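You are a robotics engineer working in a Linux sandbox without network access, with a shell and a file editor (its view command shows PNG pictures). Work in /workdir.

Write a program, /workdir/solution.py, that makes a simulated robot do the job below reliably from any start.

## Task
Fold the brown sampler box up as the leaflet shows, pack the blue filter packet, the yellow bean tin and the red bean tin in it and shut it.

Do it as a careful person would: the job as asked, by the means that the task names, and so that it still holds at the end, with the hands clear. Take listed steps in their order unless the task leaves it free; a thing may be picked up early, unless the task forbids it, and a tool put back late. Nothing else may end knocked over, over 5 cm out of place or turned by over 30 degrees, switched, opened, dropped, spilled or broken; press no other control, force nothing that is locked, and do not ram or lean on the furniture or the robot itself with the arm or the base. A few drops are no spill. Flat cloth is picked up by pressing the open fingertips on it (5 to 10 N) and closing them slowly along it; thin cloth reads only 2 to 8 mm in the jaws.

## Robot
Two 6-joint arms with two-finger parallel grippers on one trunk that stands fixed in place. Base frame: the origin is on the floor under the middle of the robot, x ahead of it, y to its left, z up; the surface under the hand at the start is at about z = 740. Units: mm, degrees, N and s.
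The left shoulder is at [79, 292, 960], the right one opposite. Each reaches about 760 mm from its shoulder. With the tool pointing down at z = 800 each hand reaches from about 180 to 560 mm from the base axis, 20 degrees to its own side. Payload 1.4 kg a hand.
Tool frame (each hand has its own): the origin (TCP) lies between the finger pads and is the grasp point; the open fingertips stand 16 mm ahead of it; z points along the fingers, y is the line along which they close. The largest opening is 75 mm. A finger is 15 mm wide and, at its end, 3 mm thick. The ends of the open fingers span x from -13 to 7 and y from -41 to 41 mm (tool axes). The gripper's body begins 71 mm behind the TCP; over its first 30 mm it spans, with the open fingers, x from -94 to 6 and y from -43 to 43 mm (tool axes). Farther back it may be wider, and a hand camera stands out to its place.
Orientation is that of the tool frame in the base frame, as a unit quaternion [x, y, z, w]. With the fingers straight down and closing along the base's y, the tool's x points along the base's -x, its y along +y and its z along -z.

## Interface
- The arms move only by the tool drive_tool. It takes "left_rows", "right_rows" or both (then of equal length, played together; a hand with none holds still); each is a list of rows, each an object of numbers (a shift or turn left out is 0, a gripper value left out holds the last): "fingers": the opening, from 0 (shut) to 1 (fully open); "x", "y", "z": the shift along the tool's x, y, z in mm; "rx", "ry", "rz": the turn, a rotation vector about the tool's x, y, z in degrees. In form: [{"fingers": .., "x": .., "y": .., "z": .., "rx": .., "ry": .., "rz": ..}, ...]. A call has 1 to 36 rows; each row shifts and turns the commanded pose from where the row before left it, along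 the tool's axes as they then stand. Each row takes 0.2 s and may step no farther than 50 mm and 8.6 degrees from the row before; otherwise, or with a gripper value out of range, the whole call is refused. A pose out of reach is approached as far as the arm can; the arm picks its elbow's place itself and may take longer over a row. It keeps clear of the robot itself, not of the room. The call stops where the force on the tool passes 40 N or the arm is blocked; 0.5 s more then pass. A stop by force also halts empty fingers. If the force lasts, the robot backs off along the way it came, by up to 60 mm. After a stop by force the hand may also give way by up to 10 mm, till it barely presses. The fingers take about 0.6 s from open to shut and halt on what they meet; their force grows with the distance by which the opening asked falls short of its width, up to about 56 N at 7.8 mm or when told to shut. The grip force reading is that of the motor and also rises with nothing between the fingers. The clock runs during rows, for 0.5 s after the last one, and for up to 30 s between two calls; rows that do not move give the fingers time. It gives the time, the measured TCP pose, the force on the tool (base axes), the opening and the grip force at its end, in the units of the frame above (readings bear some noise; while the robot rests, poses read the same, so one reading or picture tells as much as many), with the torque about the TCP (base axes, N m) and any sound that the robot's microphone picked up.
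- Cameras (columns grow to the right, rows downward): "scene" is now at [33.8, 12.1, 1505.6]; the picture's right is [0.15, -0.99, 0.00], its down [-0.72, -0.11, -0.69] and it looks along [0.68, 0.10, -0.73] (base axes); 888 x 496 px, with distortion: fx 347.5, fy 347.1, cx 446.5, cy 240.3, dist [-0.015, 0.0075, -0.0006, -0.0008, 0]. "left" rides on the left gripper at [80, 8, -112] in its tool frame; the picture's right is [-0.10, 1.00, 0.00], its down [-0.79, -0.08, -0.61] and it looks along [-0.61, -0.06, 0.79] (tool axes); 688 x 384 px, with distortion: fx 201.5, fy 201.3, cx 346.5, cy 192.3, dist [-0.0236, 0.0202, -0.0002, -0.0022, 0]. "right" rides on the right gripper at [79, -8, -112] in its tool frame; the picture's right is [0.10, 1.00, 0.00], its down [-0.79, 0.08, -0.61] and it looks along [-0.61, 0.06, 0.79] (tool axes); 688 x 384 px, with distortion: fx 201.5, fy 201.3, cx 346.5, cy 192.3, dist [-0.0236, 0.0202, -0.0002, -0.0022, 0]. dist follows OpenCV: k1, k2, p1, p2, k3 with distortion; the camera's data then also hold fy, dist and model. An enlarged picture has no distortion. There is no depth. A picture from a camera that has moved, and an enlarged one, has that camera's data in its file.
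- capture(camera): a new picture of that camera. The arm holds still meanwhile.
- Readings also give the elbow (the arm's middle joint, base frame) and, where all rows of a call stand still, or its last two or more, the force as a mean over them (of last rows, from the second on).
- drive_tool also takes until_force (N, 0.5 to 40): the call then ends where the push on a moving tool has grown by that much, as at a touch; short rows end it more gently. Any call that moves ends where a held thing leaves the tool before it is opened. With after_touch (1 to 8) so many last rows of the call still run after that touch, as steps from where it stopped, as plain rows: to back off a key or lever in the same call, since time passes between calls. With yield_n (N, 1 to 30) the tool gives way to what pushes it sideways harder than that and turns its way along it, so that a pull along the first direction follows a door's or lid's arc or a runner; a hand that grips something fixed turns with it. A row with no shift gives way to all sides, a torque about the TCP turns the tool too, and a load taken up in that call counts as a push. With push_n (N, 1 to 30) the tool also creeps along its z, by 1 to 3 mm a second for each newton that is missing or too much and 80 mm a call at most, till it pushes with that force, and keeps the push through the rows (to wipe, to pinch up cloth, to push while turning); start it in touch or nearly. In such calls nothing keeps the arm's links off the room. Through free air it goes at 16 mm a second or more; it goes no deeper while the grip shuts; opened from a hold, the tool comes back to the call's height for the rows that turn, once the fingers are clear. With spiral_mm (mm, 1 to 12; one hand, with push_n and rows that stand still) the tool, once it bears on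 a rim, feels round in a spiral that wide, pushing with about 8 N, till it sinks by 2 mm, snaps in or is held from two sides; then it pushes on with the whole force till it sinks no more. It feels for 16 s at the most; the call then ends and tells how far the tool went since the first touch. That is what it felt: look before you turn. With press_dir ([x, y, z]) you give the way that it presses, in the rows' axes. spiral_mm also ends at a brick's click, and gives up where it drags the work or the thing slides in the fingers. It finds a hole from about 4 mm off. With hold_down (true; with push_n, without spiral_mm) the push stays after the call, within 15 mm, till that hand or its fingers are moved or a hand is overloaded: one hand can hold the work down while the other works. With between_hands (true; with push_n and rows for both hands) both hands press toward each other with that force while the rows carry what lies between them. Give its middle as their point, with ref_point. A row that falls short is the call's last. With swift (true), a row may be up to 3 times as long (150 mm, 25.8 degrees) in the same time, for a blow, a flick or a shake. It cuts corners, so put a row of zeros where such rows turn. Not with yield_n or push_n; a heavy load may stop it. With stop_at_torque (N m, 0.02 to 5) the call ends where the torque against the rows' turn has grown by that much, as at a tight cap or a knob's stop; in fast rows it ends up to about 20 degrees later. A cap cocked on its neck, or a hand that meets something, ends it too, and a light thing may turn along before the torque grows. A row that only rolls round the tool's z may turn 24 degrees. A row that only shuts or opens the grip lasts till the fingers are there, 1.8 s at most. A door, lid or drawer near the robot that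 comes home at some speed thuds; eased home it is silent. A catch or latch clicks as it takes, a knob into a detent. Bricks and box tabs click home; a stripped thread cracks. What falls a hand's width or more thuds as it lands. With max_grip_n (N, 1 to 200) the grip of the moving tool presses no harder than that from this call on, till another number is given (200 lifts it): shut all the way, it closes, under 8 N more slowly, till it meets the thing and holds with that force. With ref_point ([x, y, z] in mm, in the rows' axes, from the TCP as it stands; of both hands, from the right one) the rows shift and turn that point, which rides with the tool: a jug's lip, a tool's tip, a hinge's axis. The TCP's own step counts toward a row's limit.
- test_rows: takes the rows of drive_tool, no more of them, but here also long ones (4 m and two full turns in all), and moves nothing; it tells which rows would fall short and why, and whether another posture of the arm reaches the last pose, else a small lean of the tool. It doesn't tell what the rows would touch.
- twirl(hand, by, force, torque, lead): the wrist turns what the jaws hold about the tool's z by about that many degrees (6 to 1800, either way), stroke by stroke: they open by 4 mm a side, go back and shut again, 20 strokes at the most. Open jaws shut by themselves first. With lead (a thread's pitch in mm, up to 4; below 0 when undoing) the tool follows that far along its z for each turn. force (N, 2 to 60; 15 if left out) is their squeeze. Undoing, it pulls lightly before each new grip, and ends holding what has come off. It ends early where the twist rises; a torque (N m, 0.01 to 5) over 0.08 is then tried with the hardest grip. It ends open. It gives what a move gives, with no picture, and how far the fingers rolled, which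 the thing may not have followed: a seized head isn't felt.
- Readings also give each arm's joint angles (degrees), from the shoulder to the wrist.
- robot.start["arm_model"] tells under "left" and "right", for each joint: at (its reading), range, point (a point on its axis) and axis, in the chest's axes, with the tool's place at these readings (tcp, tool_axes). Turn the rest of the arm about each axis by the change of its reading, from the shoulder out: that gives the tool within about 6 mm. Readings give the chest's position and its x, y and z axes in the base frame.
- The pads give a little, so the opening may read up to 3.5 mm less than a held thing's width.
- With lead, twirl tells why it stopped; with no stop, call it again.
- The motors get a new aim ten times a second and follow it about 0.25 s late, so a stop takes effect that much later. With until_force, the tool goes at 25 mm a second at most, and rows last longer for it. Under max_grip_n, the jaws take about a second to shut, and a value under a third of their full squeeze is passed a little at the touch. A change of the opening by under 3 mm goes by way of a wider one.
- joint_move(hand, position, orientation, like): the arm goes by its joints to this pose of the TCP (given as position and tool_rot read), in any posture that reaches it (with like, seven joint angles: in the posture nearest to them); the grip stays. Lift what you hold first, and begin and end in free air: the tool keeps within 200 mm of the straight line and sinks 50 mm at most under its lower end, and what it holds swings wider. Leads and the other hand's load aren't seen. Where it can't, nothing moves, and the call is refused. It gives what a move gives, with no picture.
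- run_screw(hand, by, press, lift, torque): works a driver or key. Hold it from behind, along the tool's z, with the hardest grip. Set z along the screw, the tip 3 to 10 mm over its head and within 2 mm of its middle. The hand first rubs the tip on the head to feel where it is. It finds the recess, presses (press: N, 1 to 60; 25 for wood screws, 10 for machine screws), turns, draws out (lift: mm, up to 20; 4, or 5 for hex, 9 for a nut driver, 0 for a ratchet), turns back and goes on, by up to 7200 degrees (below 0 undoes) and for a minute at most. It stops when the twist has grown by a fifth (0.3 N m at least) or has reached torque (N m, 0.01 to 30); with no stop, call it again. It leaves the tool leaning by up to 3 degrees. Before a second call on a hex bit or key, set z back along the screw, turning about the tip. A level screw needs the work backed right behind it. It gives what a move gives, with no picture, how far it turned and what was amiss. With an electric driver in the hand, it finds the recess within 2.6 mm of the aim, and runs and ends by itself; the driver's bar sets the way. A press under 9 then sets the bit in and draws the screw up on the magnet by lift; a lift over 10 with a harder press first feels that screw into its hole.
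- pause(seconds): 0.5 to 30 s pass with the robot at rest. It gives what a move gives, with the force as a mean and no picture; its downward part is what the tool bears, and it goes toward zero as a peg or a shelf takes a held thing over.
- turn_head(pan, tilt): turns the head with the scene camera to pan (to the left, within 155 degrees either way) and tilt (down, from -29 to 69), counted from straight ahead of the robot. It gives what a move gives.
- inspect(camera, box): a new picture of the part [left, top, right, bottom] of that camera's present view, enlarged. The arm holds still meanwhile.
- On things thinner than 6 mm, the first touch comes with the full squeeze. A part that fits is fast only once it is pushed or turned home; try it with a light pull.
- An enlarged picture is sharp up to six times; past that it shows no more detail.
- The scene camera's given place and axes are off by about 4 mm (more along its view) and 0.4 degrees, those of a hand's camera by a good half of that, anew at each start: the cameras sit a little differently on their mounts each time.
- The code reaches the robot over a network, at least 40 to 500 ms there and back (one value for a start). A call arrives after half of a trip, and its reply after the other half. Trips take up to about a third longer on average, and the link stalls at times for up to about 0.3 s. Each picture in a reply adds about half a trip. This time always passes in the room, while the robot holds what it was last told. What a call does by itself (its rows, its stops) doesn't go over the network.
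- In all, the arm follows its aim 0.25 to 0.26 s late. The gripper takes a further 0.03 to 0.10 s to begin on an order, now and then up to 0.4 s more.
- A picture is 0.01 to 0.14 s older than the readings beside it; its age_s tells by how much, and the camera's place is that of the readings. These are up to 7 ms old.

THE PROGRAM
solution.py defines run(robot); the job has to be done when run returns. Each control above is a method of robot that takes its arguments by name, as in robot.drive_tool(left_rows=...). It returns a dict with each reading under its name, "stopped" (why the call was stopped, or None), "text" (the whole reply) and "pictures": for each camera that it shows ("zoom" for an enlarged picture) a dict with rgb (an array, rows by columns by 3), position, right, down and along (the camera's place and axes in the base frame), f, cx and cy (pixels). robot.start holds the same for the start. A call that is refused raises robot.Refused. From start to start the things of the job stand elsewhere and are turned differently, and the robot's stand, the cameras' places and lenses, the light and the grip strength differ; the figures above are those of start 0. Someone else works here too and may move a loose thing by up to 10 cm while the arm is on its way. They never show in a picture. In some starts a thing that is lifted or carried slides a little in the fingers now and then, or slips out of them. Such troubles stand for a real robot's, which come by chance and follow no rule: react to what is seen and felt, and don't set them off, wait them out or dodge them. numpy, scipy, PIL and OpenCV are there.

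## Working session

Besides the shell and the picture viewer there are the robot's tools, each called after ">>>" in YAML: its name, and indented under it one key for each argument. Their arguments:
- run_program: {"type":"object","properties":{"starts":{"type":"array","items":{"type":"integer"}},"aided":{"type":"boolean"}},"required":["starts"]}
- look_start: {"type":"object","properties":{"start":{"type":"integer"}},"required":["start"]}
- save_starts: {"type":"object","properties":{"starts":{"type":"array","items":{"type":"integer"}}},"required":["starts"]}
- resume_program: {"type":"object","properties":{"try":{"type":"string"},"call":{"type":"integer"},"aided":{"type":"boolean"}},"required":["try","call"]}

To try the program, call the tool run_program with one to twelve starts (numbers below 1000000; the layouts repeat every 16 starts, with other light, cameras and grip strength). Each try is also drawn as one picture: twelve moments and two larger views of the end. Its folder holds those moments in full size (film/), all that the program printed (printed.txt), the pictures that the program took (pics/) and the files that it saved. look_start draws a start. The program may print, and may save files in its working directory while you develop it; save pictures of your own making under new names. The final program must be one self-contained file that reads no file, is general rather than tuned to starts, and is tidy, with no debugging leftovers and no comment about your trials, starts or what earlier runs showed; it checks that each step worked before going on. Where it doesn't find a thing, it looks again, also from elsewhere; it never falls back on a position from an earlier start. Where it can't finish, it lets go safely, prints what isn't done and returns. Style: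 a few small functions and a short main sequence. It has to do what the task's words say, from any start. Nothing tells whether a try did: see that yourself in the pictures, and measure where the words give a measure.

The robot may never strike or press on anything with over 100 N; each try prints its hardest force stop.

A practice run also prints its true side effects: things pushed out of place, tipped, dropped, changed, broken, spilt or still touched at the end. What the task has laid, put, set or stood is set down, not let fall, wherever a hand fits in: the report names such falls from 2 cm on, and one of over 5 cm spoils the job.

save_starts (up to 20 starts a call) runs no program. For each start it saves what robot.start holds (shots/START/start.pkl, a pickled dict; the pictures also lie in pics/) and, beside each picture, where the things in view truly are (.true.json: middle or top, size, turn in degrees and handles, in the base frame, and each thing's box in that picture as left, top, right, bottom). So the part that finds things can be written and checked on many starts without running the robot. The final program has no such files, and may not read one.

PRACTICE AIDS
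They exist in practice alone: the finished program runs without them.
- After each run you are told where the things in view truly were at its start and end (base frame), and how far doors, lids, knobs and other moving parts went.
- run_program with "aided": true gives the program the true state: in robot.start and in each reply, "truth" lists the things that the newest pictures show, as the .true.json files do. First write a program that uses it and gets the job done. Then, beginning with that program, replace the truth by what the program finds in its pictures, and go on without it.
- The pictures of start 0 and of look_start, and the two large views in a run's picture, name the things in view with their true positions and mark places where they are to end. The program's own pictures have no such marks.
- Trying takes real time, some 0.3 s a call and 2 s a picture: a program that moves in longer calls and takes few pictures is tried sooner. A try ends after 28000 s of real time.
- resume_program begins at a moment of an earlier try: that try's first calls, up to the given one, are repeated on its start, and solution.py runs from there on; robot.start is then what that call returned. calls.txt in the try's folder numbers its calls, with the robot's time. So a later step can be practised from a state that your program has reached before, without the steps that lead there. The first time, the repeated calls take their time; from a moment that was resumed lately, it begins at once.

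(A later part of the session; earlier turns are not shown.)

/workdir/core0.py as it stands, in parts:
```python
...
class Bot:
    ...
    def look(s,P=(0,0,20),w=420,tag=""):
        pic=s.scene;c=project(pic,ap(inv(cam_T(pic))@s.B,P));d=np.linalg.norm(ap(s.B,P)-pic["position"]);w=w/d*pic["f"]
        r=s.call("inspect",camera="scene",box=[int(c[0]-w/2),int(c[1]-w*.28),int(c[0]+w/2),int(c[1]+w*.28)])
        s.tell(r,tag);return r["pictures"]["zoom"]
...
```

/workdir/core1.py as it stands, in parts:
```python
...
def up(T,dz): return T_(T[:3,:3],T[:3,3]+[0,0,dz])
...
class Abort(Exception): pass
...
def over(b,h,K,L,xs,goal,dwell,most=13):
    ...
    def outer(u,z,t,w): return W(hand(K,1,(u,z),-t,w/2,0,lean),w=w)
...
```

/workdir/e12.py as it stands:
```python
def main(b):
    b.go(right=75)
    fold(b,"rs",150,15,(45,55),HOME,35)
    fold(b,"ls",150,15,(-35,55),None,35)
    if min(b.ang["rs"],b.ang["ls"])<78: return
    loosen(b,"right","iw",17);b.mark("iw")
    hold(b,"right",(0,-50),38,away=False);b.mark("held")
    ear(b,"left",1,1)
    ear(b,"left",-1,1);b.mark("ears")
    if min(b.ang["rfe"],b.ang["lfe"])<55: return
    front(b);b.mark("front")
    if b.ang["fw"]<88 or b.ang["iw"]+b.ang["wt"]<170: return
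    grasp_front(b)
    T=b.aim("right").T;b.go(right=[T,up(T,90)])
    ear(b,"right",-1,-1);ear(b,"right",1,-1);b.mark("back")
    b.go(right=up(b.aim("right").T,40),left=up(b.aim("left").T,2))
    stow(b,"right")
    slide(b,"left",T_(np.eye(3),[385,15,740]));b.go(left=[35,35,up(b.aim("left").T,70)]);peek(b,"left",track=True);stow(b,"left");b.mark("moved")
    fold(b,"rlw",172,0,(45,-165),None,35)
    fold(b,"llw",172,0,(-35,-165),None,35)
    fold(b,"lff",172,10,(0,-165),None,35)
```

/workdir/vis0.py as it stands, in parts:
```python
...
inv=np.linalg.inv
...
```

View /workdir/tmp/a.png

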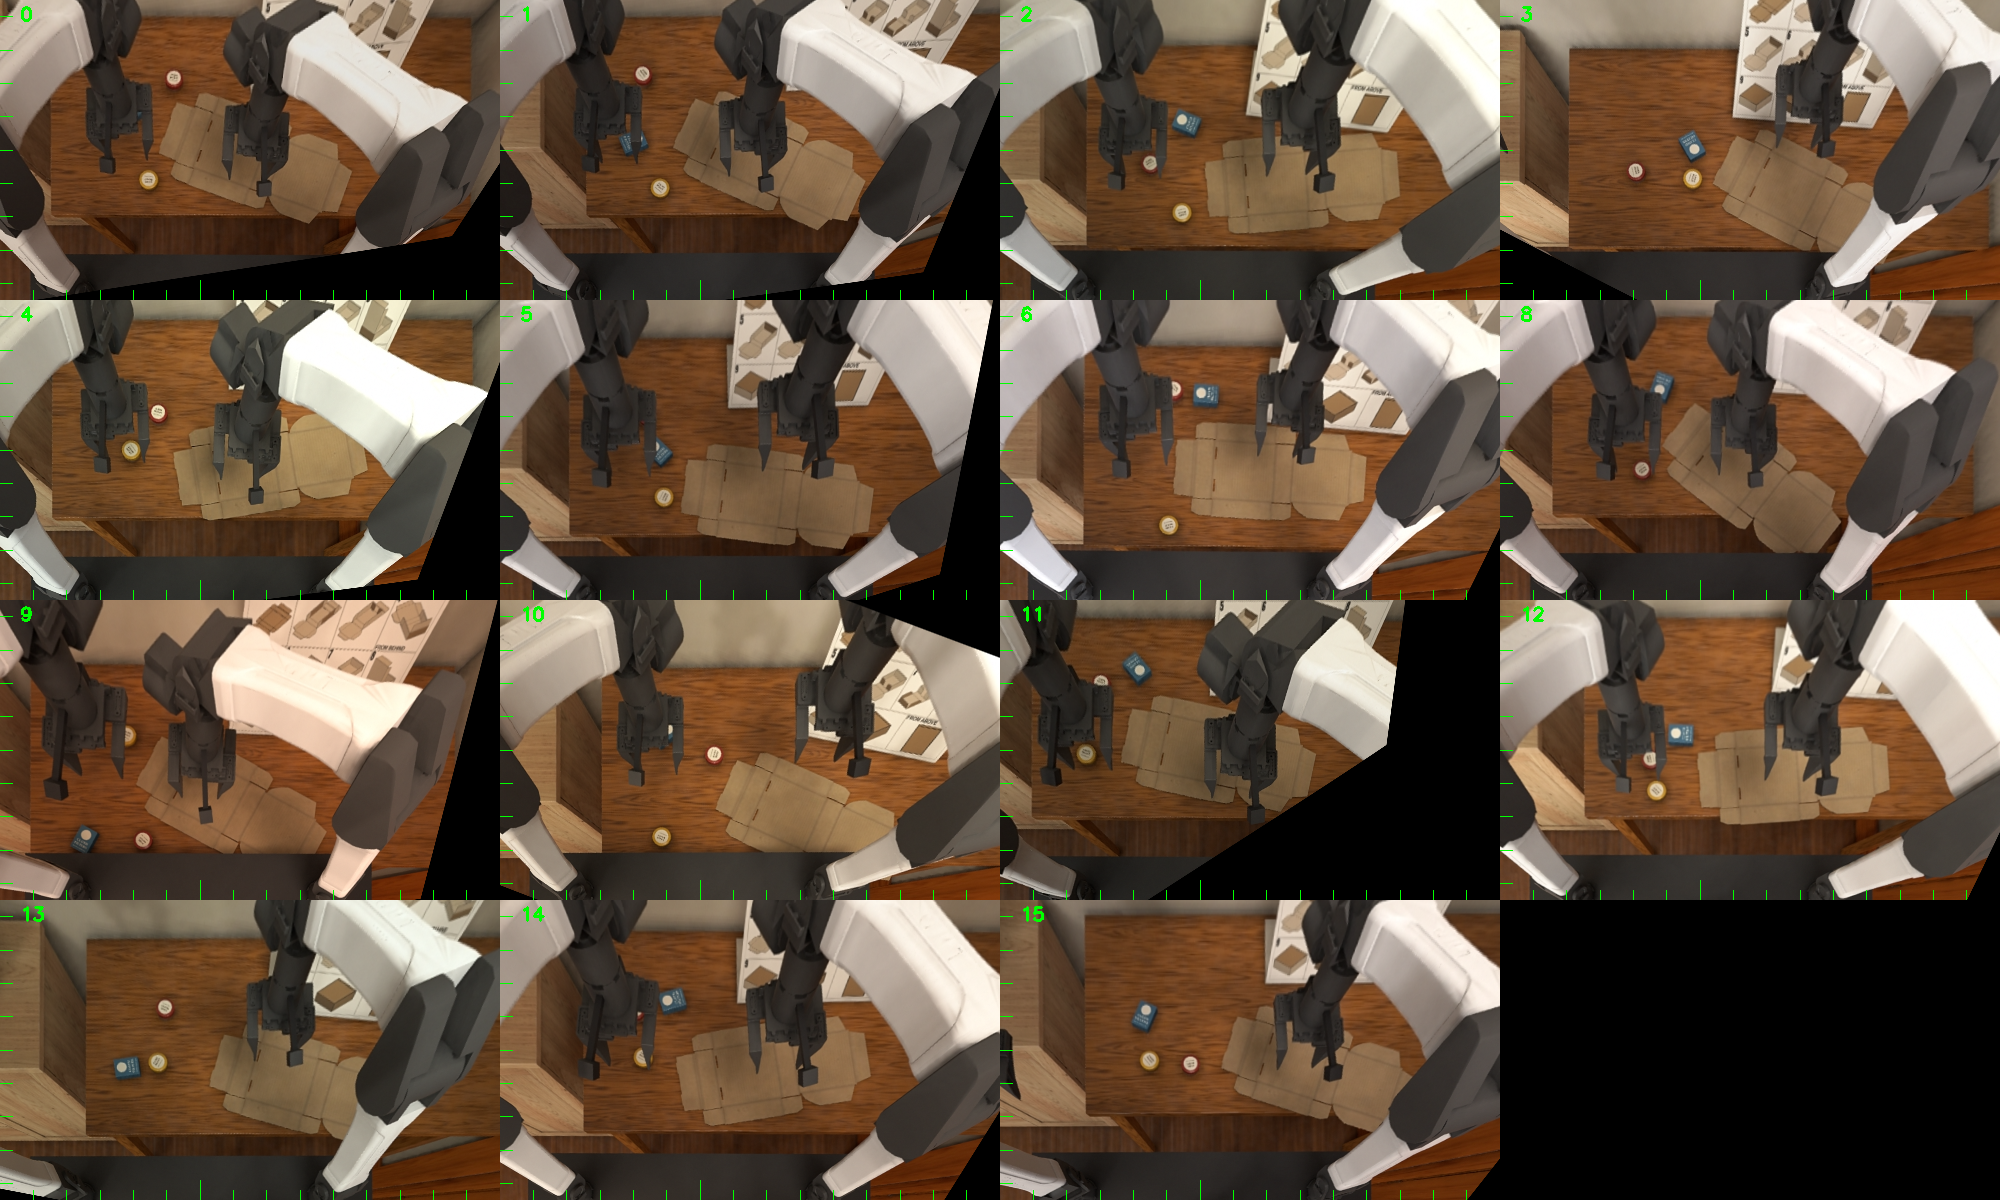

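```bash
mkdir -p /workdir/src; cd /workdir/src
cat > a_arm.py <<'E'
"""Fold the sampler box as its leaflet shows, pack the three goods in it and shut it.

Lengths are in mm, angles in degrees, forces in N; poses are 4 x 4 matrices. The box's own frame
has its origin under the middle of the floor panel, x away from the robot and y toward the front wall.
"""
import re
from collections import namedtuple

import cv2
import numpy as np
from numpy.linalg import inv, norm
from scipy.optimize import least_squares
from scipy.spatial.transform import Rotation

TABLE = 740.0
SIDE = {"left": 1, "right": -1}
OTHER = {"left": "right", "right": "left"}


class Trouble(Exception):
    """A move or a look did not go as planned; the step may be tried again."""


class GiveUp(Exception):
    """A step failed too often."""


# ---------------------------------------------------------------- poses

def sin(angle):
    return np.sin(np.radians(angle))


def cos(angle):
    return np.cos(np.radians(angle))


def rx(a):
    return np.array([[1, 0, 0], [0, cos(a), -sin(a)], [0, sin(a), cos(a)]])


def ry(a):
    return np.array([[cos(a), 0, sin(a)], [0, 1, 0], [-sin(a), 0, cos(a)]])


def rz(a):
    return np.array([[cos(a), -sin(a), 0], [sin(a), cos(a), 0], [0, 0, 1]])


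def pose_of(rotation, position):
    pose = np.eye(4)
    pose[:3, :3], pose[:3, 3] = rotation, position
    return pose


def on_table(x, y, yaw=0.0):
    return pose_of(rz(yaw), [x, y, TABLE])


def yaw_of(pose):
    return np.degrees(np.arctan2(pose[1, 0], pose[0, 0]))


def twist(v):
    """The pose given by a shift and a rotation vector."""
    return pose_of(Rotation.from_rotvec(v[3:], degrees=True).as_matrix(), v[:3])


def untwist(pose):
    return np.r_[pose[:3, 3], Rotation.from_matrix(pose[:3, :3]).as_rotvec(degrees=True)]


def apply(pose, points):
    return np.asarray(points) @ pose[:3, :3].T + pose[:3, 3]


def shifted(pose, by):
    return pose_of(pose[:3, :3], pose[:3, 3] + by)


def raised(pose, by):
    return shifted(pose, [0, 0, by])


def apart(a, b):
    """Distance and angle between two poses."""
    v = untwist(inv(a) @ b)
    return norm(v[:3]), norm(v[3:])


def between(a, b, count):
    """Evenly spaced poses from just after a up to b."""
    v = untwist(inv(a) @ b)
    return [a @ twist(v * (i + 1) / count) for i in range(count)]


# ---------------------------------------------------------------- one arm

TIP = np.array([0, 0, 16.0])
WRIST = np.array([-44, 0, -166.3])
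CAMERA = np.array([85, 0, -122.0])
FLANGE = ry(90)
LOW = np.array([-148, -88, 2, -88, 2, -118.0])
HIGH = np.array([173, 118, 175, 88, 178, 118.0])
STIFFNESS = np.array([350, 350, 400, 15, 15, 12.0])  # of the joints, N m per radian
SAG = 0.065  # bend that the motors do not read, degrees per N m
PLATE = 165  # front edge of the plate that carries the arms

Aim = namedtuple("Aim", "pose wrench width")


def aim(pose, force=(0, 0, 0), at=TIP, width=None):
    """A waypoint: a pose, the force to be put on the work at a point of the tool, and an opening."""
    return Aim(pose, np.r_[force, np.cross(pose[:3, :3] @ at, force) / 1000], width)


def tool(point, z, x, lean=0, at=TIP):
    """The tool pose with its point `at` on `point`; a negative lean tips it toward its camera."""
    z = np.array(z) / norm(z)
    x = x - z * (z @ x)
    x = x / norm(x)
    rotation = np.column_stack([x, np.cross(z, x), z]) @ ry(lean)
    return pose_of(rotation, point - rotation @ at)


def read_pose(reading, hand):
    return pose_of(Rotation.from_quat(reading[hand + "_tool_rot"]).as_matrix(), reading[hand + "_position"])


class Arm:
    """Kinematics of one soft arm, and what it was last told."""

    def __init__(self, hand, reading):
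        self.side = SIDE[hand]
        self.base = np.array([60, 300.0 * self.side, 960])
        self.error = np.zeros(15)  # joint offsets, shift of the base, twist of the camera
        self.sent = read_pose(reading, hand)
        self.goal = aim(self.true_pose(self.sent))
        self.mount = inv(self.sent) @ camera_pose(reading["pictures"][hand])
        self.holding = None
        self.looked_from = np.eye(4)

    def links(self, q):
        """The tool's pose, and a point on each joint's axis with that axis."""
        turn = rz(-self.side * q[0])
        upper = turn @ ry(q[1])
        fore = upper @ ry(q[2] - 90)
        pitch = fore @ ry(q[3])
        swing = pitch @ rz(self.side * (q[4] - 90))
        roll = swing @ rx(-self.side * q[5])
        points = np.cumsum([self.base, turn @ [20, 0, 0], upper @ [0, 0, 264], fore @ [245, 0, 60],
                            pitch @ [74, 0, 0], np.zeros(3)], axis=0)
        axes = np.array([[0, 0, -self.side], *[turn[:, 1]] * 3, self.side * pitch[:, 2], -self.side * swing[:, 0]])
        return pose_of(roll @ FLANGE, points[5] - roll @ FLANGE @ WRIST), points, axes

    def joints(self, pose):
        """Joint angles for a pose, or None if it is too far."""
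        x, y, z = apply(pose, WRIST) - self.base
        heading = np.degrees(np.arctan2(y, x))
        local = rz(-heading) @ pose[:3, :3] @ FLANGE.T
        swing = np.degrees(np.arcsin(np.clip(local[1, 0], -1, 1)))
        pitch = np.degrees(np.arctan2(-local[2, 0], local[0, 0]))
        rest = (ry(pitch) @ rz(swing)).T @ local
        out, z = np.hypot(x, y) - 20 - 74 * cos(pitch), z + 74 * sin(pitch)
        fore = np.hypot(245, 60)
        bend = (out ** 2 + z ** 2 - 264 ** 2 - fore ** 2) / (2 * 264 * fore)
        if abs(bend) > 1:
            return None
        shoulder = np.degrees(np.arctan2(out, z) - np.arctan2(fore * np.sqrt(1 - bend ** 2), 264 + fore * bend))
        elbow = np.degrees(np.arccos(bend) + np.arctan2(60, 245))
        return np.array([-self.side * heading, shoulder, elbow, (pitch - shoulder - elbow + 270) % 360 - 180,
                         self.side * swing + 90, -self.side * np.degrees(np.arctan2(rest[2, 1], rest[1, 1]))])

    def torques(self, q, wrench=np.zeros(6)):
        """Joint torques from the arm's own weight, and those that a wrench at the tool takes."""
        pose, points, axes = self.links(q)
        centres = np.array([points[1:3].mean(0), points[2:4].mean(0), points[4], points[4] + 30 * pose[:3, 2],
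                            apply(pose, [-34, 0, -86])])
        weights = np.outer([1.5, 1.0, 0.45, 0.4, 0.65], [0, 0, -9.81])
        moments = np.cross(centres - points[:, None], weights) / 1000
        own = np.triu(np.einsum("jkc,jc->jk", moments, axes), -1).sum(1)
        return own, (axes * (np.cross(pose[:3, 3] - points, wrench[:3]) / 1000 + wrench[3:])).sum(1)

    def true_pose(self, read, wrench=np.zeros(6), error=None):
        """Where the tool really is when the motors read this pose and it bears this wrench."""
        error = self.error if error is None else error
        q = self.joints(read)
        if q is None:
            return read
        return shifted(self.links(q + error[:6] + SAG * sum(self.torques(q, wrench)))[0], error[6:9])

    def order(self, pose, wrench=np.zeros(6)):
        """The joint angles to ask for so that the tool really gets to the pose and exerts the wrench."""
        q = self.joints(shifted(pose, -self.error[6:9]))
        if q is None:
            return None
        own, work = self.torques(q, wrench)
        return q - self.error[:6] - SAG * (own - work) + np.degrees(work / STIFFNESS)

    def room(self, pose):
        """How far a pose keeps from the joints' limits and from the robot's plate, in degrees or the like."""
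        q = self.order(pose)
        if q is None:
            return -99
        return min((q - LOW).min(), (HIGH - q).min(), q[2] - 25,
                   (apply(pose, WRIST)[0] - PLATE - 35) / 3, (apply(pose, CAMERA)[0] - PLATE - 15) / 3)

    def within_reach(self, pose):
        """The pose, tipped outward about the fingertips as far as the arm needs."""
        tip = apply(pose, TIP)
        axis = np.cross([0, 0, -1], tip - self.base)
        for angle in range(70):
            rotation = twist(np.r_[0, 0, 0, axis / norm(axis) * angle])[:3, :3] @ pose[:3, :3]
            tipped = pose_of(rotation, tip - rotation @ TIP)
            q = self.joints(shifted(tipped, -self.error[6:9]))
            if q is not None and q[2] - self.error[2] > 28 and q[3] - self.error[3] < 86:
                return tipped
        raise Trouble("a pose is out of reach")

    def command(self, pose, wrench=np.zeros(6)):
        q = np.clip(self.order(self.within_reach(pose), wrench), LOW + 1.5, HIGH - 1.5)
        return self.links(q)[0], q

    def plan(self, way, step, turn):
        """Commanded poses and openings along a way of Aims, plain poses and plain openings."""
        stations = []
        for goal in way if isinstance(way, list) else [way]:
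            last = self.goal
            if isinstance(goal, np.ndarray):
                goal = aim(goal)
            elif not isinstance(goal, Aim):
                goal = last._replace(width=goal)
            far, angle = apart(last.pose, goal.pose)
            count = int(max(1, np.ceil(far / step), np.ceil(angle / turn), abs(goal.wrench - last.wrench)[:3].max() / 5))
            for i, pose in enumerate(between(last.pose, goal.pose, count)):
                wrench = last.wrench + (goal.wrench - last.wrench) * (i + 1) / count
                stations.append((self.command(pose, wrench)[0], goal.width if i == 0 else None))
            self.goal = goal
        return stations

    def rows(self, pose, width, count):
        """The rows that lead from the pose last sent to this one."""
        rows = []
        for station in between(self.sent, pose, count):
            rows.append(dict(zip(("x", "y", "z", "rx", "ry", "rz"), untwist(inv(self.sent) @ station).tolist())))
            self.sent = station
        if width is not None:
            rows[0]["fingers"] = float(np.clip(width / 75, 0, 1))
        return rows


# ---------------------------------------------------------------- both arms

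FULL_GRIP = 200


class Bot:
    """The robot's moves, in true poses."""

    def __init__(self, robot):
        self.robot = robot
        self.reading = robot.start
        self.arms = {hand: Arm(hand, robot.start) for hand in SIDE}

    def call(self, control, **arguments):
        try:
            reply = getattr(self.robot, control)(**arguments)
        except self.robot.Refused as refusal:
            raise Trouble(f"{control} was refused: {refusal}") from None
        if "left_position" in reply:
            self.reading = reply
        return reply

    def pose(self, hand):
        wrench = np.r_[self.reading[hand + "_ft_force"], self.reading[hand + "_torque"]]
        return self.arms[hand].true_pose(read_pose(self.reading, hand), wrench * (norm(wrench[:3]) > 5))

    def goal(self, hand):
        return self.arms[hand].goal.pose

    def width(self, hand):
        return self.reading[hand + "_grip_width"]

    def miss(self, hand):
        """How far the fingertips are from where they should be."""
        return norm(apply(self.pose(hand), TIP) - apply(self.goal(hand), TIP))

    def go(self, step=30, turn=8, grip=None, **ways):
        """Play a way for one hand or both. Raises Trouble if a hand is stopped or cannot get there."""
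        plans = {hand: self.arms[hand].plan(way, step, turn) for hand, way in ways.items()}
        options = {} if grip is None else {"max_grip_n": float(grip)}
        total, done, hitches = max(map(len, plans.values())), 0, 0
        while done < total:
            rows, ends = self.batch(plans, done, total)
            reply = self.call("drive_tool", **rows, **options)
            why, done = reply["stopped"] or "", ends[-1]
            if not why and "out of reach" not in reply["text"]:
                continue
            for hand in SIDE if why else list(plans):
                plans.setdefault(hand, [(self.arms[hand].sent, None)])
                self.arms[hand].sent = read_pose(reply, hand)
            row = re.search(r"row (\d+)", why)
            done = min(ends[min(int(row[1]), len(ends)) - 1] if row else done, total - 1)
            hitches += 1 if why else 3
            if hitches > 5 or ("left the tool" not in why and any(hand + " hand" in why for hand in ways)):
                for hand in plans:
                    self.arms[hand].goal = aim(self.pose(hand))
                raise Trouble(why or "a hand fell short")

    def batch(self, plans, done, total):
        """One call's worth of rows, and for each row the number of stations that it completes."""
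        rows, ends = {hand + "_rows": [] for hand in plans}, []
        while done < total and len(ends) < 30:
            stations = {hand: plan[min(done, len(plan) - 1)] for hand, plan in plans.items()}
            count = 1 + int(max(max(np.divide(apart(self.arms[hand].sent, pose), (49, 8.5)))
                                for hand, (pose, _) in stations.items()))
            for hand, (pose, width) in stations.items():
                rows[hand + "_rows"] += self.arms[hand].rows(pose, width, count)
            done += 1
            ends += [done] * count
        return rows, ends

    def lift(self, hand, height):
        """Bring the fingertips up to at least this height over the table."""
        short = TABLE + height - apply(self.goal(hand), TIP)[2]
        if short > 5:
            self.go(**{hand: raised(self.goal(hand), short)})

    def travel(self, hand, pose, height):
        """Go to above the pose, keeping the fingertips this high over the table."""
        arm = self.arms[hand]
        self.lift(hand, height)
        pose = arm.within_reach(raised(pose, max(0, TABLE + height - apply(pose, TIP)[2])))
        sent, q = arm.command(pose)
        try:
            reply = self.call("joint_move", hand=hand, position=sent[:3, 3].tolist(), like=np.insert(q, 2, 0).tolist(),
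                              orientation=Rotation.from_matrix(sent[:3, :3]).as_quat().tolist())
        except Trouble:
            return self.go(**{hand: pose})
        arm.sent, arm.goal = sent, aim(pose)
        if reply["stopped"]:
            arm.sent, arm.goal = read_pose(reply, hand), aim(self.pose(hand))
            raise Trouble(reply["stopped"])

    def land(self, hand, pose):
        """Feel downward for the surface under the pose; gives how much higher than thought it is."""
        for depth in range(3, 14, 2):
            self.go(**{hand: raised(pose, -depth)}, step=4)
            if self.reading[hand + "_ft_force"][2] > 5:
                break
        return self.pose(hand)[2, 3] - pose[2, 3]

    def let_go(self, hand):
        """End a hold and lift the hand off the work."""
        arm, pose = self.arms[hand], self.goal(hand)
        if arm.holding:
            opening = [35, 35] if arm.holding == "clamp" else []
            arm.holding = None
            self.go(**{hand: [pose, *opening, raised(pose, 80)]}, step=40, grip=FULL_GRIP)
            self.go(**{hand: shifted(pose, [-20, 80 * arm.side, 115])}, step=40)

    def park(self, hand):
        rest = tool([250, 480 * SIDE[hand], TABLE + 250], [0, 0, -1], [-1, 0, 0])
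        self.let_go(hand)
        if apart(self.goal(hand), rest)[0] > 20:
            self.travel(hand, rest, 110)

    def back_off(self):
        """Let go of whatever is held, wherever the hands are, and park them."""
        for hand in ("right", "left"):
            self.arms[hand].holding = None
            for _ in range(3):
                try:
                    pose, opening = self.goal(hand), min(75, self.width(hand) + 20)
                    if apply(pose, TIP)[2] < TABLE + 230:
                        self.go(**{hand: [pose, opening, opening, shifted(pose, -30 * pose[:3, 2] + [0, 0, 30])]},
                                grip=FULL_GRIP)
                    self.park(hand)
                    break
                except Trouble:
                    continue


E
cat > c_steps.py <<'E'
# ---------------------------------------------------------------- holding and carrying the box

DOWN = (0, 0, -1)
Flap = namedtuple("Flap", "x y heading length")  # a place on a crease, the way and the length of the panel beyond it
FLAPS = {"near wall": Flap(-86.5, -55, 180, 53), "far wall": Flap(86.5, -60, 0, 53),
         "near wing": Flap(-82, -265, 180, 44.7), "far wing": Flap(82, -268, 0, 44.7),
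         "lid flap": Flap(-20, -316.5, -90, 44.1), "inner wall": Flap(-45, 148, 90, 56.2)}


def crease(box, flap):
    """A frame on a crease: x along the flat panel, away from the crease, and z up."""
    return box @ pose_of(rz(flap.heading), [flap.x, flap.y, 0])


def along(distance, angle):
    """The point (x, z) of a panel at this distance from its crease when it is bent up by the angle."""
    return np.array([distance * cos(angle), distance * sin(angle) + CARD / 2])


def astride(frame, facing, point, roll=0, offset=0, depth=0, lean=0):
    """A tool pose that closes across a crease, its camera to the side `facing` and rolled about the crease.

    The middle of the fingertips lies `offset` inside of the point (x, z) and `depth` beyond it.
    """
    out, z = np.array([cos(roll), 0, sin(roll)]), np.array([sin(roll), 0, -cos(roll)])
    return frame @ tool([point[0], 0, point[1]] - offset * out + depth * z, z, [0, facing, 0], lean)


def hover(bot, scene, hand, pose, height):
    """Go to above a pose, and look at the box from there unless that was just done."""
    bot.let_go(hand)
    bot.travel(hand, pose, height)
    far, angle = apart(bot.goal(hand), bot.arms[hand].looked_from)
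    if far > 70 or angle > 25:
        scene.look(hand)


def hold(bot, scene, hand, spot, tilt, press=22):
    """Keep the box still by pressing the shut fingertips on a spot of it, leaning away from the other hand."""
    arm, corner = bot.arms[hand], (7, 0, 16)
    if arm.holding == spot:
        return
    pose = scene.box @ tool(spot, [0, -arm.side * sin(tilt), -cos(tilt)], [0, arm.side, 0], at=corner)
    bot.let_go(hand)
    bot.travel(hand, shifted(pose, [-30, 120 * arm.side, 0]) if hand == "left" else pose, spot[2] + 87)
    bot.go(**{hand: [aim(raised(pose, 75), width=0), raised(pose, 6)]}, grip=FULL_GRIP)
    bot.go(**{hand: aim(raised(pose, bot.land(hand, pose)), (0, 0, -press), corner)})
    arm.holding = spot


def hold_front(bot, scene):
    """Keep the box still by clamping its finished front wall in the left hand."""
    def pose():
        return astride(crease(scene.box, Flap(35, 91.5, 90, 53)), 1, (-3.5, 20), lean=-15)

    if bot.arms["left"].holding == "clamp":
        return
    hover(bot, scene, "left", pose(), 90)
    bot.go(left=[aim(raised(pose(), 50), width=35), pose(), 0], grip=FULL_GRIP)
    if not 5 < bot.width("left") < 13:
        raise Trouble("the front wall is not in the fingers")
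    bot.go(left=aim(pose(), (0, 0, -12)))
    bot.arms["left"].holding = "clamp"


def slide(bot, scene, hand, place):
    """Take the box, which is clamped in the hand, to another place on the table."""
    grip, (far, angle) = inv(scene.box) @ bot.goal(hand), apart(scene.box, place)
    bot.go(**{hand: [box @ grip for box in between(scene.box, place, int(max(far / 15, angle / 3)) + 1)]}, step=40)
    scene.box = place


def stands_at(scene, place):
    far, angle = apart(scene.box, place)
    return far < 22 and angle < 6


# ---------------------------------------------------------------- walls, wings and flap

def best_facing(arm, poses):
    """The side for the camera that leaves most room for the poses which `poses(facing)` gives."""
    return max((1, -1), key=lambda facing: min(arm.room(arm.within_reach(pose)) for pose in poses(facing)))


def pinch(bot, scene, name, flap):
    """Start a flat panel on its way up: nip its edge against a finger pressed on the card, and roll the hand."""
    hand, press = "right", (0, 0, -22)

    def start(facing):
        edge = along(flap.length, scene.bend(name))
        return astride(crease(scene.box, flap), facing, (edge[0] + 7, 0), -2.2, 37.5)

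    bot.park("left")
    facing = best_facing(bot.arms[hand], lambda f: [astride(crease(scene.box, flap), f, (u, 0), roll)
                                                    for u, roll in ((25, 0), (10, 35))])
    hover(bot, scene, hand, start(facing), 70)
    pose, frame, edge = start(facing), crease(scene.box, flap), along(flap.length, scene.bend(name))
    bot.go(right=[aim(raised(pose, edge[1] + 25), width=75), raised(pose, 7)], grip=FULL_GRIP)
    bot.go(right=aim(raised(pose, bot.land(hand, pose)), press))
    bot.go(right=flap.length - 8, grip=12)
    finger = np.array([0, -facing * (bot.width(hand) / 2 + 2), 16])
    pivot = apply(inv(frame) @ bot.pose(hand), finger)[[0, 2]]
    inside, rise, most = edge[0] - bot.width(hand) - 2, max(0, edge[1] - 2.5), 30 if scene.bend(name) < 3 else 35
    way = []
    for roll in np.linspace(0, most, int(np.ceil(most / 8)) + 1)[1:]:
        pad = np.array([inside - rise * sin(roll), CARD / 2 + rise * cos(roll)])
        ahead = pad @ [cos(roll), sin(roll)]
        gap = np.sqrt(max(0, ahead ** 2 - pad @ pad + flap.length ** 2)) - ahead
        way.append(aim(astride(frame, facing, pivot, roll, -gap / 2 - 1), press, finger))
    bot.go(right=way, grip=12, turn=8.4)
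    bot.go(right=[aim(astride(frame, facing, pivot, most, -gap / 2), (0, 0, -8), finger, 75),
                  astride(frame, facing, pivot + [-4, 8], most, -39),
                  astride(frame, facing, pivot + [-4, 14], 15, -39),
                  astride(frame, facing, pivot + [0, 70], 0, -25)], grip=FULL_GRIP)
    scene.look(hand, name)


def loosen(bot, scene, name, flap, angle=21):
    repeat(bot, scene, f"lifting the {name}", lambda: scene.bend(name) > angle, lambda: pinch(bot, scene, name, flap), 8)


def clamp(bot, scene, name, flap, facing):
    """Take a loosened panel by its edge and turn it upright."""
    hand, angle = "right", scene.bend(name)

    def gap(a):
        return (depth * sin(90 - tilt - a) + CARD) / cos(90 - tilt - a)

    def pose(a, deep):
        return astride(crease(scene.box, flap), facing, along(flap.length, a), -tilt, gap(a) / 2, deep)

    for tilt in np.minimum(np.clip(70 - angle, -20, 15), (15, 10, 5)):
        depth = min(24, (along(flap.length, angle)[1] - 4) / cos(tilt))
        if bot.arms[hand].room(pose(angle, depth)) > 0:
            break
    bot.park("left")
    hover(bot, scene, hand, pose(angle, depth), 80)
    bot.go(right=[aim(pose(angle, -8), width=abs(gap(angle)) + 24), pose(angle, depth)], grip=FULL_GRIP)
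    bot.go(right=0, grip=25)
    upright = astride(crease(scene.box, flap), facing, along(flap.length, 90) + [0, 3], depth=depth)
    bot.go(right=[raised(pose(a, depth), 2) for a in np.linspace(angle, 90 - tilt, 4)[1:]] + [upright], step=8)
    bot.go(right=0, grip=FULL_GRIP)
    if bot.width(hand) < 1.2:
        raise Trouble(f"the {name} is not in the fingers")


def bring_home(bot, scene):
    """Take the blank by a side wall to where both hands can work on it."""
    arm, name = bot.arms["right"], "near wall" if scene.box[0, 3] > 350 else "far wall"

    def room(flap, facing):
        return min(arm.room(astride(crease(box, flap), facing, (u, z), roll))
                   for box, u, z, roll in ((scene.box, 35, 10, -15), (scene.box, 10, 0, 35), (scene.home, 0, 30, 0)))

    flap, facing = max(((FLAPS[name]._replace(y=y), facing) for y in (-55, -25, 25, 55) for facing in (1, -1)),
                       key=lambda choice: min(room(*choice), 12))
    loosen(bot, scene, name, flap)
    clamp(bot, scene, name, flap, facing)
    slide(bot, scene, "right", scene.home)
    bot.go(right=[raised(bot.goal("right"), -3), 45, 45, raised(bot.goal("right"), 60)])
    scene.look("right", name)


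def fold(bot, scene, name, facing, spot, most, press, dwell):
    """Bend a panel far past upright and keep it there for a while, so that it springs back to upright."""
    flap, opening = FLAPS[name], 28
    reach, finger = flap.length - 15, (0, -facing * opening / 2, 16)

    def push(angle, inward=0, down=0):
        face = along(reach, angle) + CARD / 2 * np.array([sin(angle), -cos(angle)])
        return aim(astride(frame, facing, face, 0, opening / 2), frame[:3, :3] @ [-inward, 0, -down], finger)

    loosen(bot, scene, name, flap)
    clamp(bot, scene, name, flap, facing)
    bot.go(right=raised(bot.goal("right"), -3))
    scene.look("right", name)
    frame = crease(scene.box, flap)
    hold(bot, scene, "left", spot, 35)
    bot.go(right=aim(astride(frame, facing, along(reach, 90)), width=opening), grip=FULL_GRIP)
    last = [push(150, 5.5, 6), push(150, 5, press)] if most == 150 else [push(150, 3, 4), push(most, 1, press)]
    bot.go(right=[push(110, 5, 1), push(130, 4.5, 3)] + last, step=8)
    if dwell:
        bot.call("pause", seconds=dwell)
    bot.go(right=[push(angle) for angle in np.linspace(most, 100, 4)[1:]]
           + [astride(frame, facing, along(reach + rise, 90)) for rise in (0, 60)], step=20)
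    scene.look("right", name)


# ---------------------------------------------------------------- ears and front wall

# The hand, the signs of the ear's corner, the least and the most that the hand turns with the ear, and its lean.
EARS = {"far front ear": ("left", 1, 1, -10, 120, -12), "near front ear": ("left", -1, 1, 28, 105, 0),
        "near back ear": ("right", -1, -1, 10, 105, -15), "far back ear": ("right", 1, -1, -10, 120, 0)}


def turn_ear(bot, scene, name):
    """Swing an ear far inward between the open fingers, then draw it down, which rights its side wall."""
    hand, sx, sy, least, most, lean = EARS[name]

    def way(angle):
        return np.array([-sx * sin(angle), sy * cos(angle), 0])

    def at(angle, width=None, z=25, force=0, radius=50):
        pose = tool([sx * 86.5, sy * 88.2, z] + radius * way(angle), DOWN, sx * way(np.clip(angle - 5, least, most)), lean)
        return aim(scene.box @ pose, scene.box[:3, :3] @ way(angle + 90) * force, width=width)

    if hand == "left":
        hold(bot, scene, "right", (0, -50, 3), 38)
    else:
        bot.park("right") if bot.arms["right"].holding else None
        hold_front(bot, scene)
    start = max(-8, scene.bend(name))
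    hover(bot, scene, hand, at(start).pose, 95)
    bot.go(**{hand: [at(start, 38, 75), at(start)]}, step=20, grip=FULL_GRIP)
    swing = [at(angle, width, force=1.5)
             for angle, width in ((15, None), (35, None), (55, 20), (75, 12), (95, 12), (115, None)) if angle > start]
    swing += ([at(132, 17, 28, 2, 55), at(147, None, 32, 2.3, 62)] if sx > 0 else
              [at(132, 16, 25, 2.5, 51), at(152, None, 25, 3, 52)])
    bot.go(**{hand: swing}, step=12)
    bot.call("pause", seconds=12)
    bot.go(**{hand: [at(130, None, 28, 0, 54), at(110, None, 32, 0, 48), at(93, None, 36, 0, 45)]}, step=20)
    bot.go(**{hand: 0}, grip=8)
    bot.go(**{hand: at(93, None, 18, 0, 45)}, step=6)
    bot.go(**{hand: [20, 20, at(93, None, 95)]}, grip=FULL_GRIP)
    scene.look(hand, name, "far wall" if sx > 0 else "near wall")


FRONT = Flap(0, 91.5, 90, 53)


def jaws(frame, point, tilt, width, finger, force=(0, 0)):
    """A waypoint of the left hand at the front wall, with its outer (1) or inner (-1) fingertip at the point."""
    return aim(astride(frame, 1, point, -tilt, finger * width / 2, lean=-15), frame[:3, :3] @ [force[0], 0, force[1]],
               width=width)


def on_inner_wall(frame, top, inner, distance, tilt, force, gap=0):
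    """The inner fingertip pushing on the inner wall, with the outer one just off the upright front wall."""
    def way(angle):
        return np.array([-sin(angle), cos(angle)])

    point = [gap, 54.4] + 7 * way(top) + distance * way(top + inner) + CARD / 2 * way(top + inner - 90)
    push = force * way(top + inner + 90)
    return jaws(frame, point, tilt, max(20 * (tilt > 0), (gap + CARD / 2 - point[0]) / cos(tilt)), -1,
                (min(push[0], 0), push[1]))


def raise_front(bot, scene, frame):
    """Get under the loosened inner wall, raise the front wall with it and start the wall top over."""
    def under(radius, angle, width):
        return aim(astride(frame, 1, along(radius, angle), -50, -width / 2 - 3, lean=-15), width=width)

    angle = scene.bend("inner wall")
    radius = 55.5 + 53.4 * cos(angle) - (53.4 * sin(angle) - 8) / 1.5
    bot.go(left=[under(120, 3.3, 0), under(radius, 4, 0), under(radius - 1, 12, 0), under(radius - 2, 22, 0),
                 under(radius - 2, 34, 0)], step=8)
    if bot.miss("left") > 10:
        raise Trouble("the fingers did not get under the inner wall")
    bot.go(left=[under(radius - 2, 48, 0)] + [under(radius - 2, a, 20) for a in (62, 76, 88)]
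           + [under(radius - 3, 72, 20), under(radius - 6, 58, 20)] + [under(69, a, 20) for a in (52, 66, 80, 94)], step=12)
    bot.go(left=[on_inner_wall(frame, 12, 28, 11, 50, 5), on_inner_wall(frame, 35, 28, 10, 48, 7)], step=4)
    bot.go(left=[on_inner_wall(frame, 55, 32, 9, 42, 11, 1), on_inner_wall(frame, 45, 25, 9, 40, 4, 5)], step=4)


def raise_front_again(bot, scene, frame):
    """Push a front wall that has sprung back upright again, by its outer face."""
    start = scene.angles["front wall"] - 14
    way = [jaws(frame, along(50, angle), 40, 24, 1, (-2 * (angle > start), 0)) for angle in np.linspace(start, 86, 5)]
    bot.go(left=[raised(way[0].pose, 20)] + way, step=8)
    bot.go(left=jaws(frame, (3, 55), 40, 22, 1, (-2, 0)), step=4)


def roll_front(bot, scene):
    """Roll the wall top and the inner wall over the ears, and squeeze till the tabs click into their slots."""
    def beyond():
        return jaws(crease(scene.box, FRONT), (124, 0), 50, 6, 1).pose

    hold(bot, scene, "right", (0, -50, 3), 38)
    hover(bot, scene, "left", beyond(), 100)
    bot.go(left=[aim(raised(beyond(), 40), width=0), raised(beyond(), 5)], grip=FULL_GRIP)
    offset = bot.land("left", beyond())
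    steep, slanted, upright = (raised(crease(scene.box, FRONT), share * offset) for share in (1, 0.7, 0.45))
    (raise_front if scene.angles["front wall"] < 20 else raise_front_again)(bot, scene, steep)
    bot.go(left=on_inner_wall(steep, 60, 30, 8, 38, 12, 3), step=4)
    bot.go(left=on_inner_wall(steep, 85, 35, 9, 36, 15, 2), step=4)
    upright = raised(crease(scene.box, FRONT), 0.35 * offset)
    bot.go(left=[on_inner_wall(steep, 92, 35, 18, 26, 7, 2), on_inner_wall(slanted, 92, 40, 30, 12, 4, 2),
                 on_inner_wall(upright, 92, 46, 43, 0, 2, 2)], step=5)
    bot.go(left=[jaws(upright, (2.5, z), 0, width, 1) for z, width in ((19, 35), (17, 31), (15, 27), (15, 23))])
    bot.go(left=[jaws(upright, (2, z), 0, width, 1) for z, width in ((16, 19), (17, 15), (17, 11))])
    bot.go(left=[jaws(upright, (1.4, 17), 0, 9.8, 1)._replace(width=0), 0, 0])
    bot.go(left=jaws(upright, (1.4, 14), 0, 9.8, 1, (0, -6))._replace(width=None), grip=6)
    bot.go(left=[jaws(upright, (1.4, 20), 0, 9.8, 1)._replace(width=28), 28, 28], grip=FULL_GRIP)
    bot.go(left=[45, jaws(upright, (22, 95), 0, 45, 1)], step=15)
    scene.look("left", "front wall", "wall top", "inner wall")


def front_locked(scene):
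    return scene.angles["front wall"] > 84 and scene.bend("inner wall") > 168


def move_over(bot, scene):
    """Slide the tray to the left, so that the left hand can reach the lid."""
    bot.park("right")
    hold_front(bot, scene)
    bot.go(left=raised(bot.goal("left"), 2))
    slide(bot, scene, "left", scene.second_home)
    bot.go(left=[raised(bot.goal("left"), -2), 35, 35, raised(bot.goal("left"), 75)])
    bot.arms["left"].holding = None
    scene.look("left")


# ---------------------------------------------------------------- back wall and lid

def lid_frame(back, lid):
    """A frame on the crease between back wall and lid: -y along the lid, z off its inner face."""
    return pose_of(rx(-back), [0, -91.5, CARD / 2]) @ pose_of(rx(-lid), [0, -53.1, 0])


def lift_lid(bot, scene):
    """Lift the lid off the table by its near wing, so that a finger can get behind it."""
    def pose(back, lid):
        return scene.box @ lid_frame(back, lid) @ tool([-82, -110, 20], DOWN, [0, -1, 0], -45)

    back, lid = scene.angles["back wall"], scene.angles["lid"]
    bot.park("right")
    hold(bot, scene, "left", (0, 45, 3), 25)
    hover(bot, scene, "right", pose(back, lid), 100)
    bot.go(right=[aim(raised(pose(back, lid), 45), width=30), pose(back, lid), 0], grip=FULL_GRIP)
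    if bot.width("right") < 1.2:
        raise Trouble("the wing is not in the fingers")
    bot.go(right=[pose(*angles) for angles in np.linspace((back, lid), (50, 6), 8)[1:]])
    bot.call("pause", seconds=5)
    bot.go(right=[pose(*angles) for angles in np.linspace((50, 6), (26, 1), 4)[1:]])
    bot.go(right=[24, 24, pose(26, 1) @ twist([0, 0, -50, 0, 0, 0]), raised(pose(26, 1) @ twist([0, 0, -50, 0, 0, 0]), 40)])
    scene.look("right", "back wall", "lid")


def behind_lid(scene, back, lid, gap=0, press=0):
    """The shut fingers of the right hand at the lid's outer face, or at its upper edge while it leans back."""
    frame = lid_frame(back, lid)
    if back + lid < 90:
        point = apply(frame, [0, -172, 0]) + [0, -4.4 - gap, -30]
    else:
        point = apply(frame, [0, -142, -4.4 * sin(back + lid) - 1.4 * cos(back + lid) ** 2 - gap])
    return aim(scene.box @ tool(point, [0, sin(16), -cos(16)], [-1, 0, 0]), scene.box[:3, :3] @ frame[:3, 2] * press)


def push_lid(bot, scene, to):
    """Get behind the lid, push the back wall upright and bend the lid over by `to`; gives the angles on the way."""
    start = np.array([scene.angles["back wall"], scene.angles["lid"]])
    hover(bot, scene, "right", behind_lid(scene, *start, 25).pose, 235 * sin(min(start.sum(), 90)) + 25)
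    middle = np.array([90, max(15, start[1])])
    angles = [*np.linspace(start, middle, 8), *np.linspace(middle, (90, to), int(abs(to - middle[1]) / 7) + 1)[1:]]
    bot.go(right=[behind_lid(scene, *start, 25)._replace(width=0)], grip=FULL_GRIP)
    bot.go(right=[behind_lid(scene, *pair, 0, 1.2) for pair in angles], step=20)
    if bot.miss("right") > 14:
        raise Trouble("the lid does not follow")
    return angles


def raise_back(bot, scene):
    """Stand the back wall up, with the lid on it, long enough to crease it."""
    hold(bot, scene, "left", (0, 45, 3), 25)
    angles = push_lid(bot, scene, 15)
    scene.look("left", "back wall", "lid")
    bot.call("pause", seconds=15)
    bot.go(right=[behind_lid(scene, *pair) for pair in angles[::-1] if pair[0] > 50]
           + [behind_lid(scene, 45, 3, 20), raised(behind_lid(scene, 45, 3, 20).pose, 70)], step=20)
    scene.look("right", "back wall", "lid")


def on_flap(scene, lid, flap, force=0):
    frame = lid_frame(90, lid) @ pose_of(rx(-flap), [0, -171.9, 0])
    return aim(scene.box @ tool(apply(frame, [0, -28, -4.4]), [0, -sin(30), -cos(30)], [-1, 0, 0]),
               scene.box[:3, :3] @ frame[:3, 2] * force, width=0)


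def shut_lid(bot, scene):
    """Bend the lid over so that its wings and flap go inside the walls, and press it home."""
    bot.park("right")
    hold(bot, scene, "left", (0, 89, 56), 40, 10)
    push_lid(bot, scene, 30)
    scene.look("left", "back wall", "lid")
    bot.go(right=[behind_lid(scene, 90, lid, 0, 1.5) for lid in range(35, 61, 5)], step=12)
    scene.look("left", "back wall", "lid")
    bot.let_go("left")
    flap = scene.angles["lid flap"]
    if flap < 97:
        bot.travel("left", shifted(on_flap(scene, 70, flap).pose, [0, 30, 0]), 110)
        bot.go(right=[behind_lid(scene, 90, lid, 0, 1.5) for lid in (65, 70)], step=12)
        bot.go(left=[shifted(on_flap(scene, 70, flap).pose, [0, 25, 0]), on_flap(scene, 70, flap), on_flap(scene, 70, 98, 1.5)], step=10)
        scene.look("left", "back wall", "lid")
        bot.go(right=[behind_lid(scene, 90, lid, 0, 3) for lid in (72, 74, 76, 78, 79)],
               left=[on_flap(scene, lid, f, 2.5) for lid, f in ((71, 100), (72, 102), (73, 104), (74, 106), (75, 108))])
        scene.look("left", "back wall", "lid")
        bot.go(left=[shifted(bot.goal("left"), [0, 35, 5]), shifted(bot.goal("left"), [0, 70, 50])])
    else:
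        bot.go(right=[behind_lid(scene, 90, lid, 0, 1.5) for lid in (65, 70, 75, 80)], step=8)
    scene.look("left", "back wall", "lid")
    bot.go(right=[behind_lid(scene, 90, 85, 0, 4), behind_lid(scene, 90, 90, 0, 8)], step=6)
    scene.look("left", "back wall", "lid")
    bot.call("pause", seconds=25)
    bot.go(right=[behind_lid(scene, 90, 90, gap) for gap in (0, 15, 40, 70)], step=8)
    scene.look("right", "back wall", "lid")
    bot.call("pause", seconds=10)
    scene.look("left", "back wall", "lid")


def lid_shut(scene):
    return scene.angles["back wall"] > 82 and scene.angles["back wall"] + scene.angles["lid"] > 174


# ---------------------------------------------------------------- the goods

LEAN = -22  # makes the wedge-shaped fingers stand evenly about their tips
# Where each is to lie in the box, and the way in which the fingers close on it there.
PLACES = {"blue filter packet": (-33, 30, 90), "yellow bean tin": (43, 28, 90), "red bean tin": (0, -40, 0)}


def grasp(spot, closing, z=5):
    """The tool pose that closes along this heading on a good at the spot."""
    return tool([*spot, TABLE + z], DOWN, [cos(closing + 90), sin(closing + 90), 0], LEAN)


def best_grasp(bot, scene, name, spot=None):
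    """The grasp on a good with most room for the arm and for the fingers, and that room."""
    good = scene.goods[name]
    spot = good[:2] if spot is None else spot

    def room(closing):
        fingers = spot + np.outer([42, -42], [cos(closing), sin(closing)])
        gaps = [norm(fingers - other[:2], axis=1).min() - 40 for key, other in scene.goods.items() if key != name]
        return min(bot.arms["left"].room(grasp(spot, closing)), *gaps)

    closing = max(good[2] + np.arange(0, 360, 15 if "tin" in name else 180), key=room)
    return closing, room(closing)


def draw_nearer(bot, scene, name):
    """Press the fingertips on a good that is too far to grasp and slide it toward the left arm."""
    arm, spot = bot.arms["left"], scene.goods[name][:2]
    out = (spot - arm.base[:2]) / norm(spot - arm.base[:2])
    way = np.linspace(spot, (500, scene.row), 20)
    end = next((p for p in way if best_grasp(bot, scene, name, p)[1] > 10), way[-1])
    end = end + 25 * (way[-1] - spot) / norm(way[-1] - spot)
    start, finish = (tool([*p, TABLE + 19], DOWN, [*-out, 0], -46, (7, 0, 12)) for p in (spot - 5 * out, end))
    bot.travel("left", start, 70)
    bot.go(left=[aim(raised(start, 30), width=20), raised(start, 8)], grip=FULL_GRIP)
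    offset = bot.land("left", start)
    bot.go(left=[aim(raised(pose, offset), (0, 0, -8)) for pose in (start, finish)], step=12)
    bot.go(left=[raised(finish, offset), raised(finish, 60)])
    bot.park("left")
    scene.find_goods()


def pick(bot, scene, name, height):
    """Take a good in the left hand and lift it by this much."""
    bot.let_go("left")
    for _ in range(3):
        spot, closing = scene.goods[name][:2], best_grasp(bot, scene, name)[0]
        bot.travel("left", grasp(spot, closing), 75)
        bot.go(left=75, grip=FULL_GRIP)
        scene.look_at_good(name)
        if norm(scene.goods[name][:2] - spot) < 25:
            break
    if "tin" not in name:
        closing += (scene.goods[name][2] - closing + 90) % 180 - 90
    pose = grasp(scene.goods[name][:2], closing, 5 + scene.floor_under(name))
    bot.go(left=[raised(pose, 30), pose], step=15)
    bot.go(left=0, grip=20)
    bot.go(left=raised(pose, height), step=15)
    check_held(bot, name)


def check_held(bot, name):
    if not 44 < bot.width("left") < 60:
        raise Trouble(f"the {name} is not in the fingers")


def put(bot, scene, name, pose, height):
    """Carry the held good at this height to the pose, set it down and let go."""
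    bot.go(left=[raised(bot.goal("left"), max(0, pose[2, 3] + height - bot.goal("left")[2, 3])), raised(pose, height)], step=25)
    check_held(bot, name)
    bot.go(left=[raised(pose, 10), raised(pose, -2)], step=10)
    opening = bot.width("left") + 11
    bot.go(left=[opening, opening, raised(pose, 80)], step=20, grip=FULL_GRIP)
    scene.goods[name] = np.r_[apply(pose, TIP)[:2], yaw_of(pose) - 90]
    scene.look_at_good(name)


def is_aside(bot, scene, name):
    return scene.goods[name][1] > scene.row - 20 and best_grasp(bot, scene, name)[1] > 3


def set_aside(bot, scene, name):
    """Move a good out of the way of the folding, to a free place on the left that is in easy reach."""
    if best_grasp(bot, scene, name)[1] < 3:
        return draw_nearer(bot, scene, name)
    others = np.array([good[:2] for key, good in scene.goods.items() if key != name])
    x = next(x for x in range(int(max(scene.near + 48, 290)), 700, 5) if norm(others - [x, scene.row], axis=1).min() > 82)
    pick(bot, scene, name, 30)
    put(bot, scene, name, grasp((x, scene.row), 90), 30)


def is_packed(scene, name):
    x, y, _ = apply(inv(scene.box), [*scene.goods[name][:2], TABLE])
    return np.hypot(x - PLACES[name][0], y - PLACES[name][1]) < 12


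def pack(bot, scene, name):
    if best_grasp(bot, scene, name)[1] < 0:
        return draw_nearer(bot, scene, name)
    bot.park("right")
    pick(bot, scene, name, 30)
    x, y, closing = PLACES[name]
    pose = grasp(apply(scene.box, [x, y, 0])[:2], yaw_of(scene.box) + closing, 5 + CARD)
    put(bot, scene, name, pose, 68)


# ---------------------------------------------------------------- the job

def repeat(bot, scene, what, done, action, tries=4):
    """Do an action until the pictures show that it has worked."""
    for _ in range(tries):
        if done():
            return
        try:
            action()
        except Trouble:
            bot.back_off()
            scene.look_again()
    if not done():
        raise GiveUp(what)


def job(bot, scene):
    def step(what, done, action, *arguments, tries=4):
        repeat(bot, scene, what, done, lambda: action(bot, scene, *arguments), tries)

    def bend(name, least, action, *arguments):
        step(f"folding the {name}", lambda: scene.bend(name) > least, action, name, *arguments)

    for name in sorted(PLACES, key=lambda name: norm(scene.goods[name][:2] - bot.arms["left"].base[:2])):
        step(f"setting the {name} aside", lambda: is_aside(bot, scene, name), set_aside, name, tries=6)
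    step("placing the blank", lambda: stands_at(scene, scene.home), bring_home)
    bend("near wall", 80, fold, 1, (45, 55, 3), 150, 13, 15)
    bend("far wall", 80, fold, -1, (-35, 55, 3), 150, 13, 15)
    loosen(bot, scene, "inner wall", FLAPS["inner wall"], 17)
    bend("far front ear", 70, turn_ear)
    bend("near front ear", 70, turn_ear)
    step("locking the front wall", lambda: front_locked(scene), roll_front)
    bend("near back ear", 75, turn_ear)
    bend("far back ear", 75, turn_ear)
    step("moving the tray", lambda: stands_at(scene, scene.second_home), move_over)
    bend("near wing", 84, fold, -1, (45, -165, 3), 172, 6, 1.5)
    bend("far wing", 84, fold, 1, (-35, -165, 3), 172, 6, 1.5)
    bend("lid flap", scene.variant[0], fold, -1, (0, -165, 3), *scene.variant[1:])
    step("lifting the lid", lambda: scene.angles["back wall"] > 16, lift_lid)
    step("raising the back wall", lambda: scene.angles["back wall"] > 40, raise_back, tries=2)
    for name in PLACES:
        step(f"packing the {name}", lambda: is_packed(scene, name), pack, name)
    step("shutting the lid", lambda: lid_shut(scene), shut_lid, tries=1)


def run(robot):
    bot = Bot(robot)
    try:
        scene = Scene(bot)
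        job(bot, scene)
    except (GiveUp, Trouble) as failure:
        print("Not done:", failure)
        bot.back_off()
    else:
        bot.park("right")
        bot.park("left")
E
grep -n "front(b)" -A3 ../e12.py; ../lg "MARK ears" | sed -n 1,48p | cut -c1-150
```

```text
11:    front(b);b.mark("front")
12-    if b.ang["fw"]<88 or b.ang["iw"]+b.ang["wt"]<170: return
13:    grasp_front(b)
14-    T=b.aim("right").T;b.go(right=[T,up(T,90)])
15-    ear(b,"right",-1,-1);ear(b,"right",1,-1);b.mark("back")
16-    b.go(right=up(b.aim("right").T,40),left=up(b.aim("left").T,2))ls: cannot access 'runs/*': No such file or directory
cut: /log.txt: No such file or directory
```

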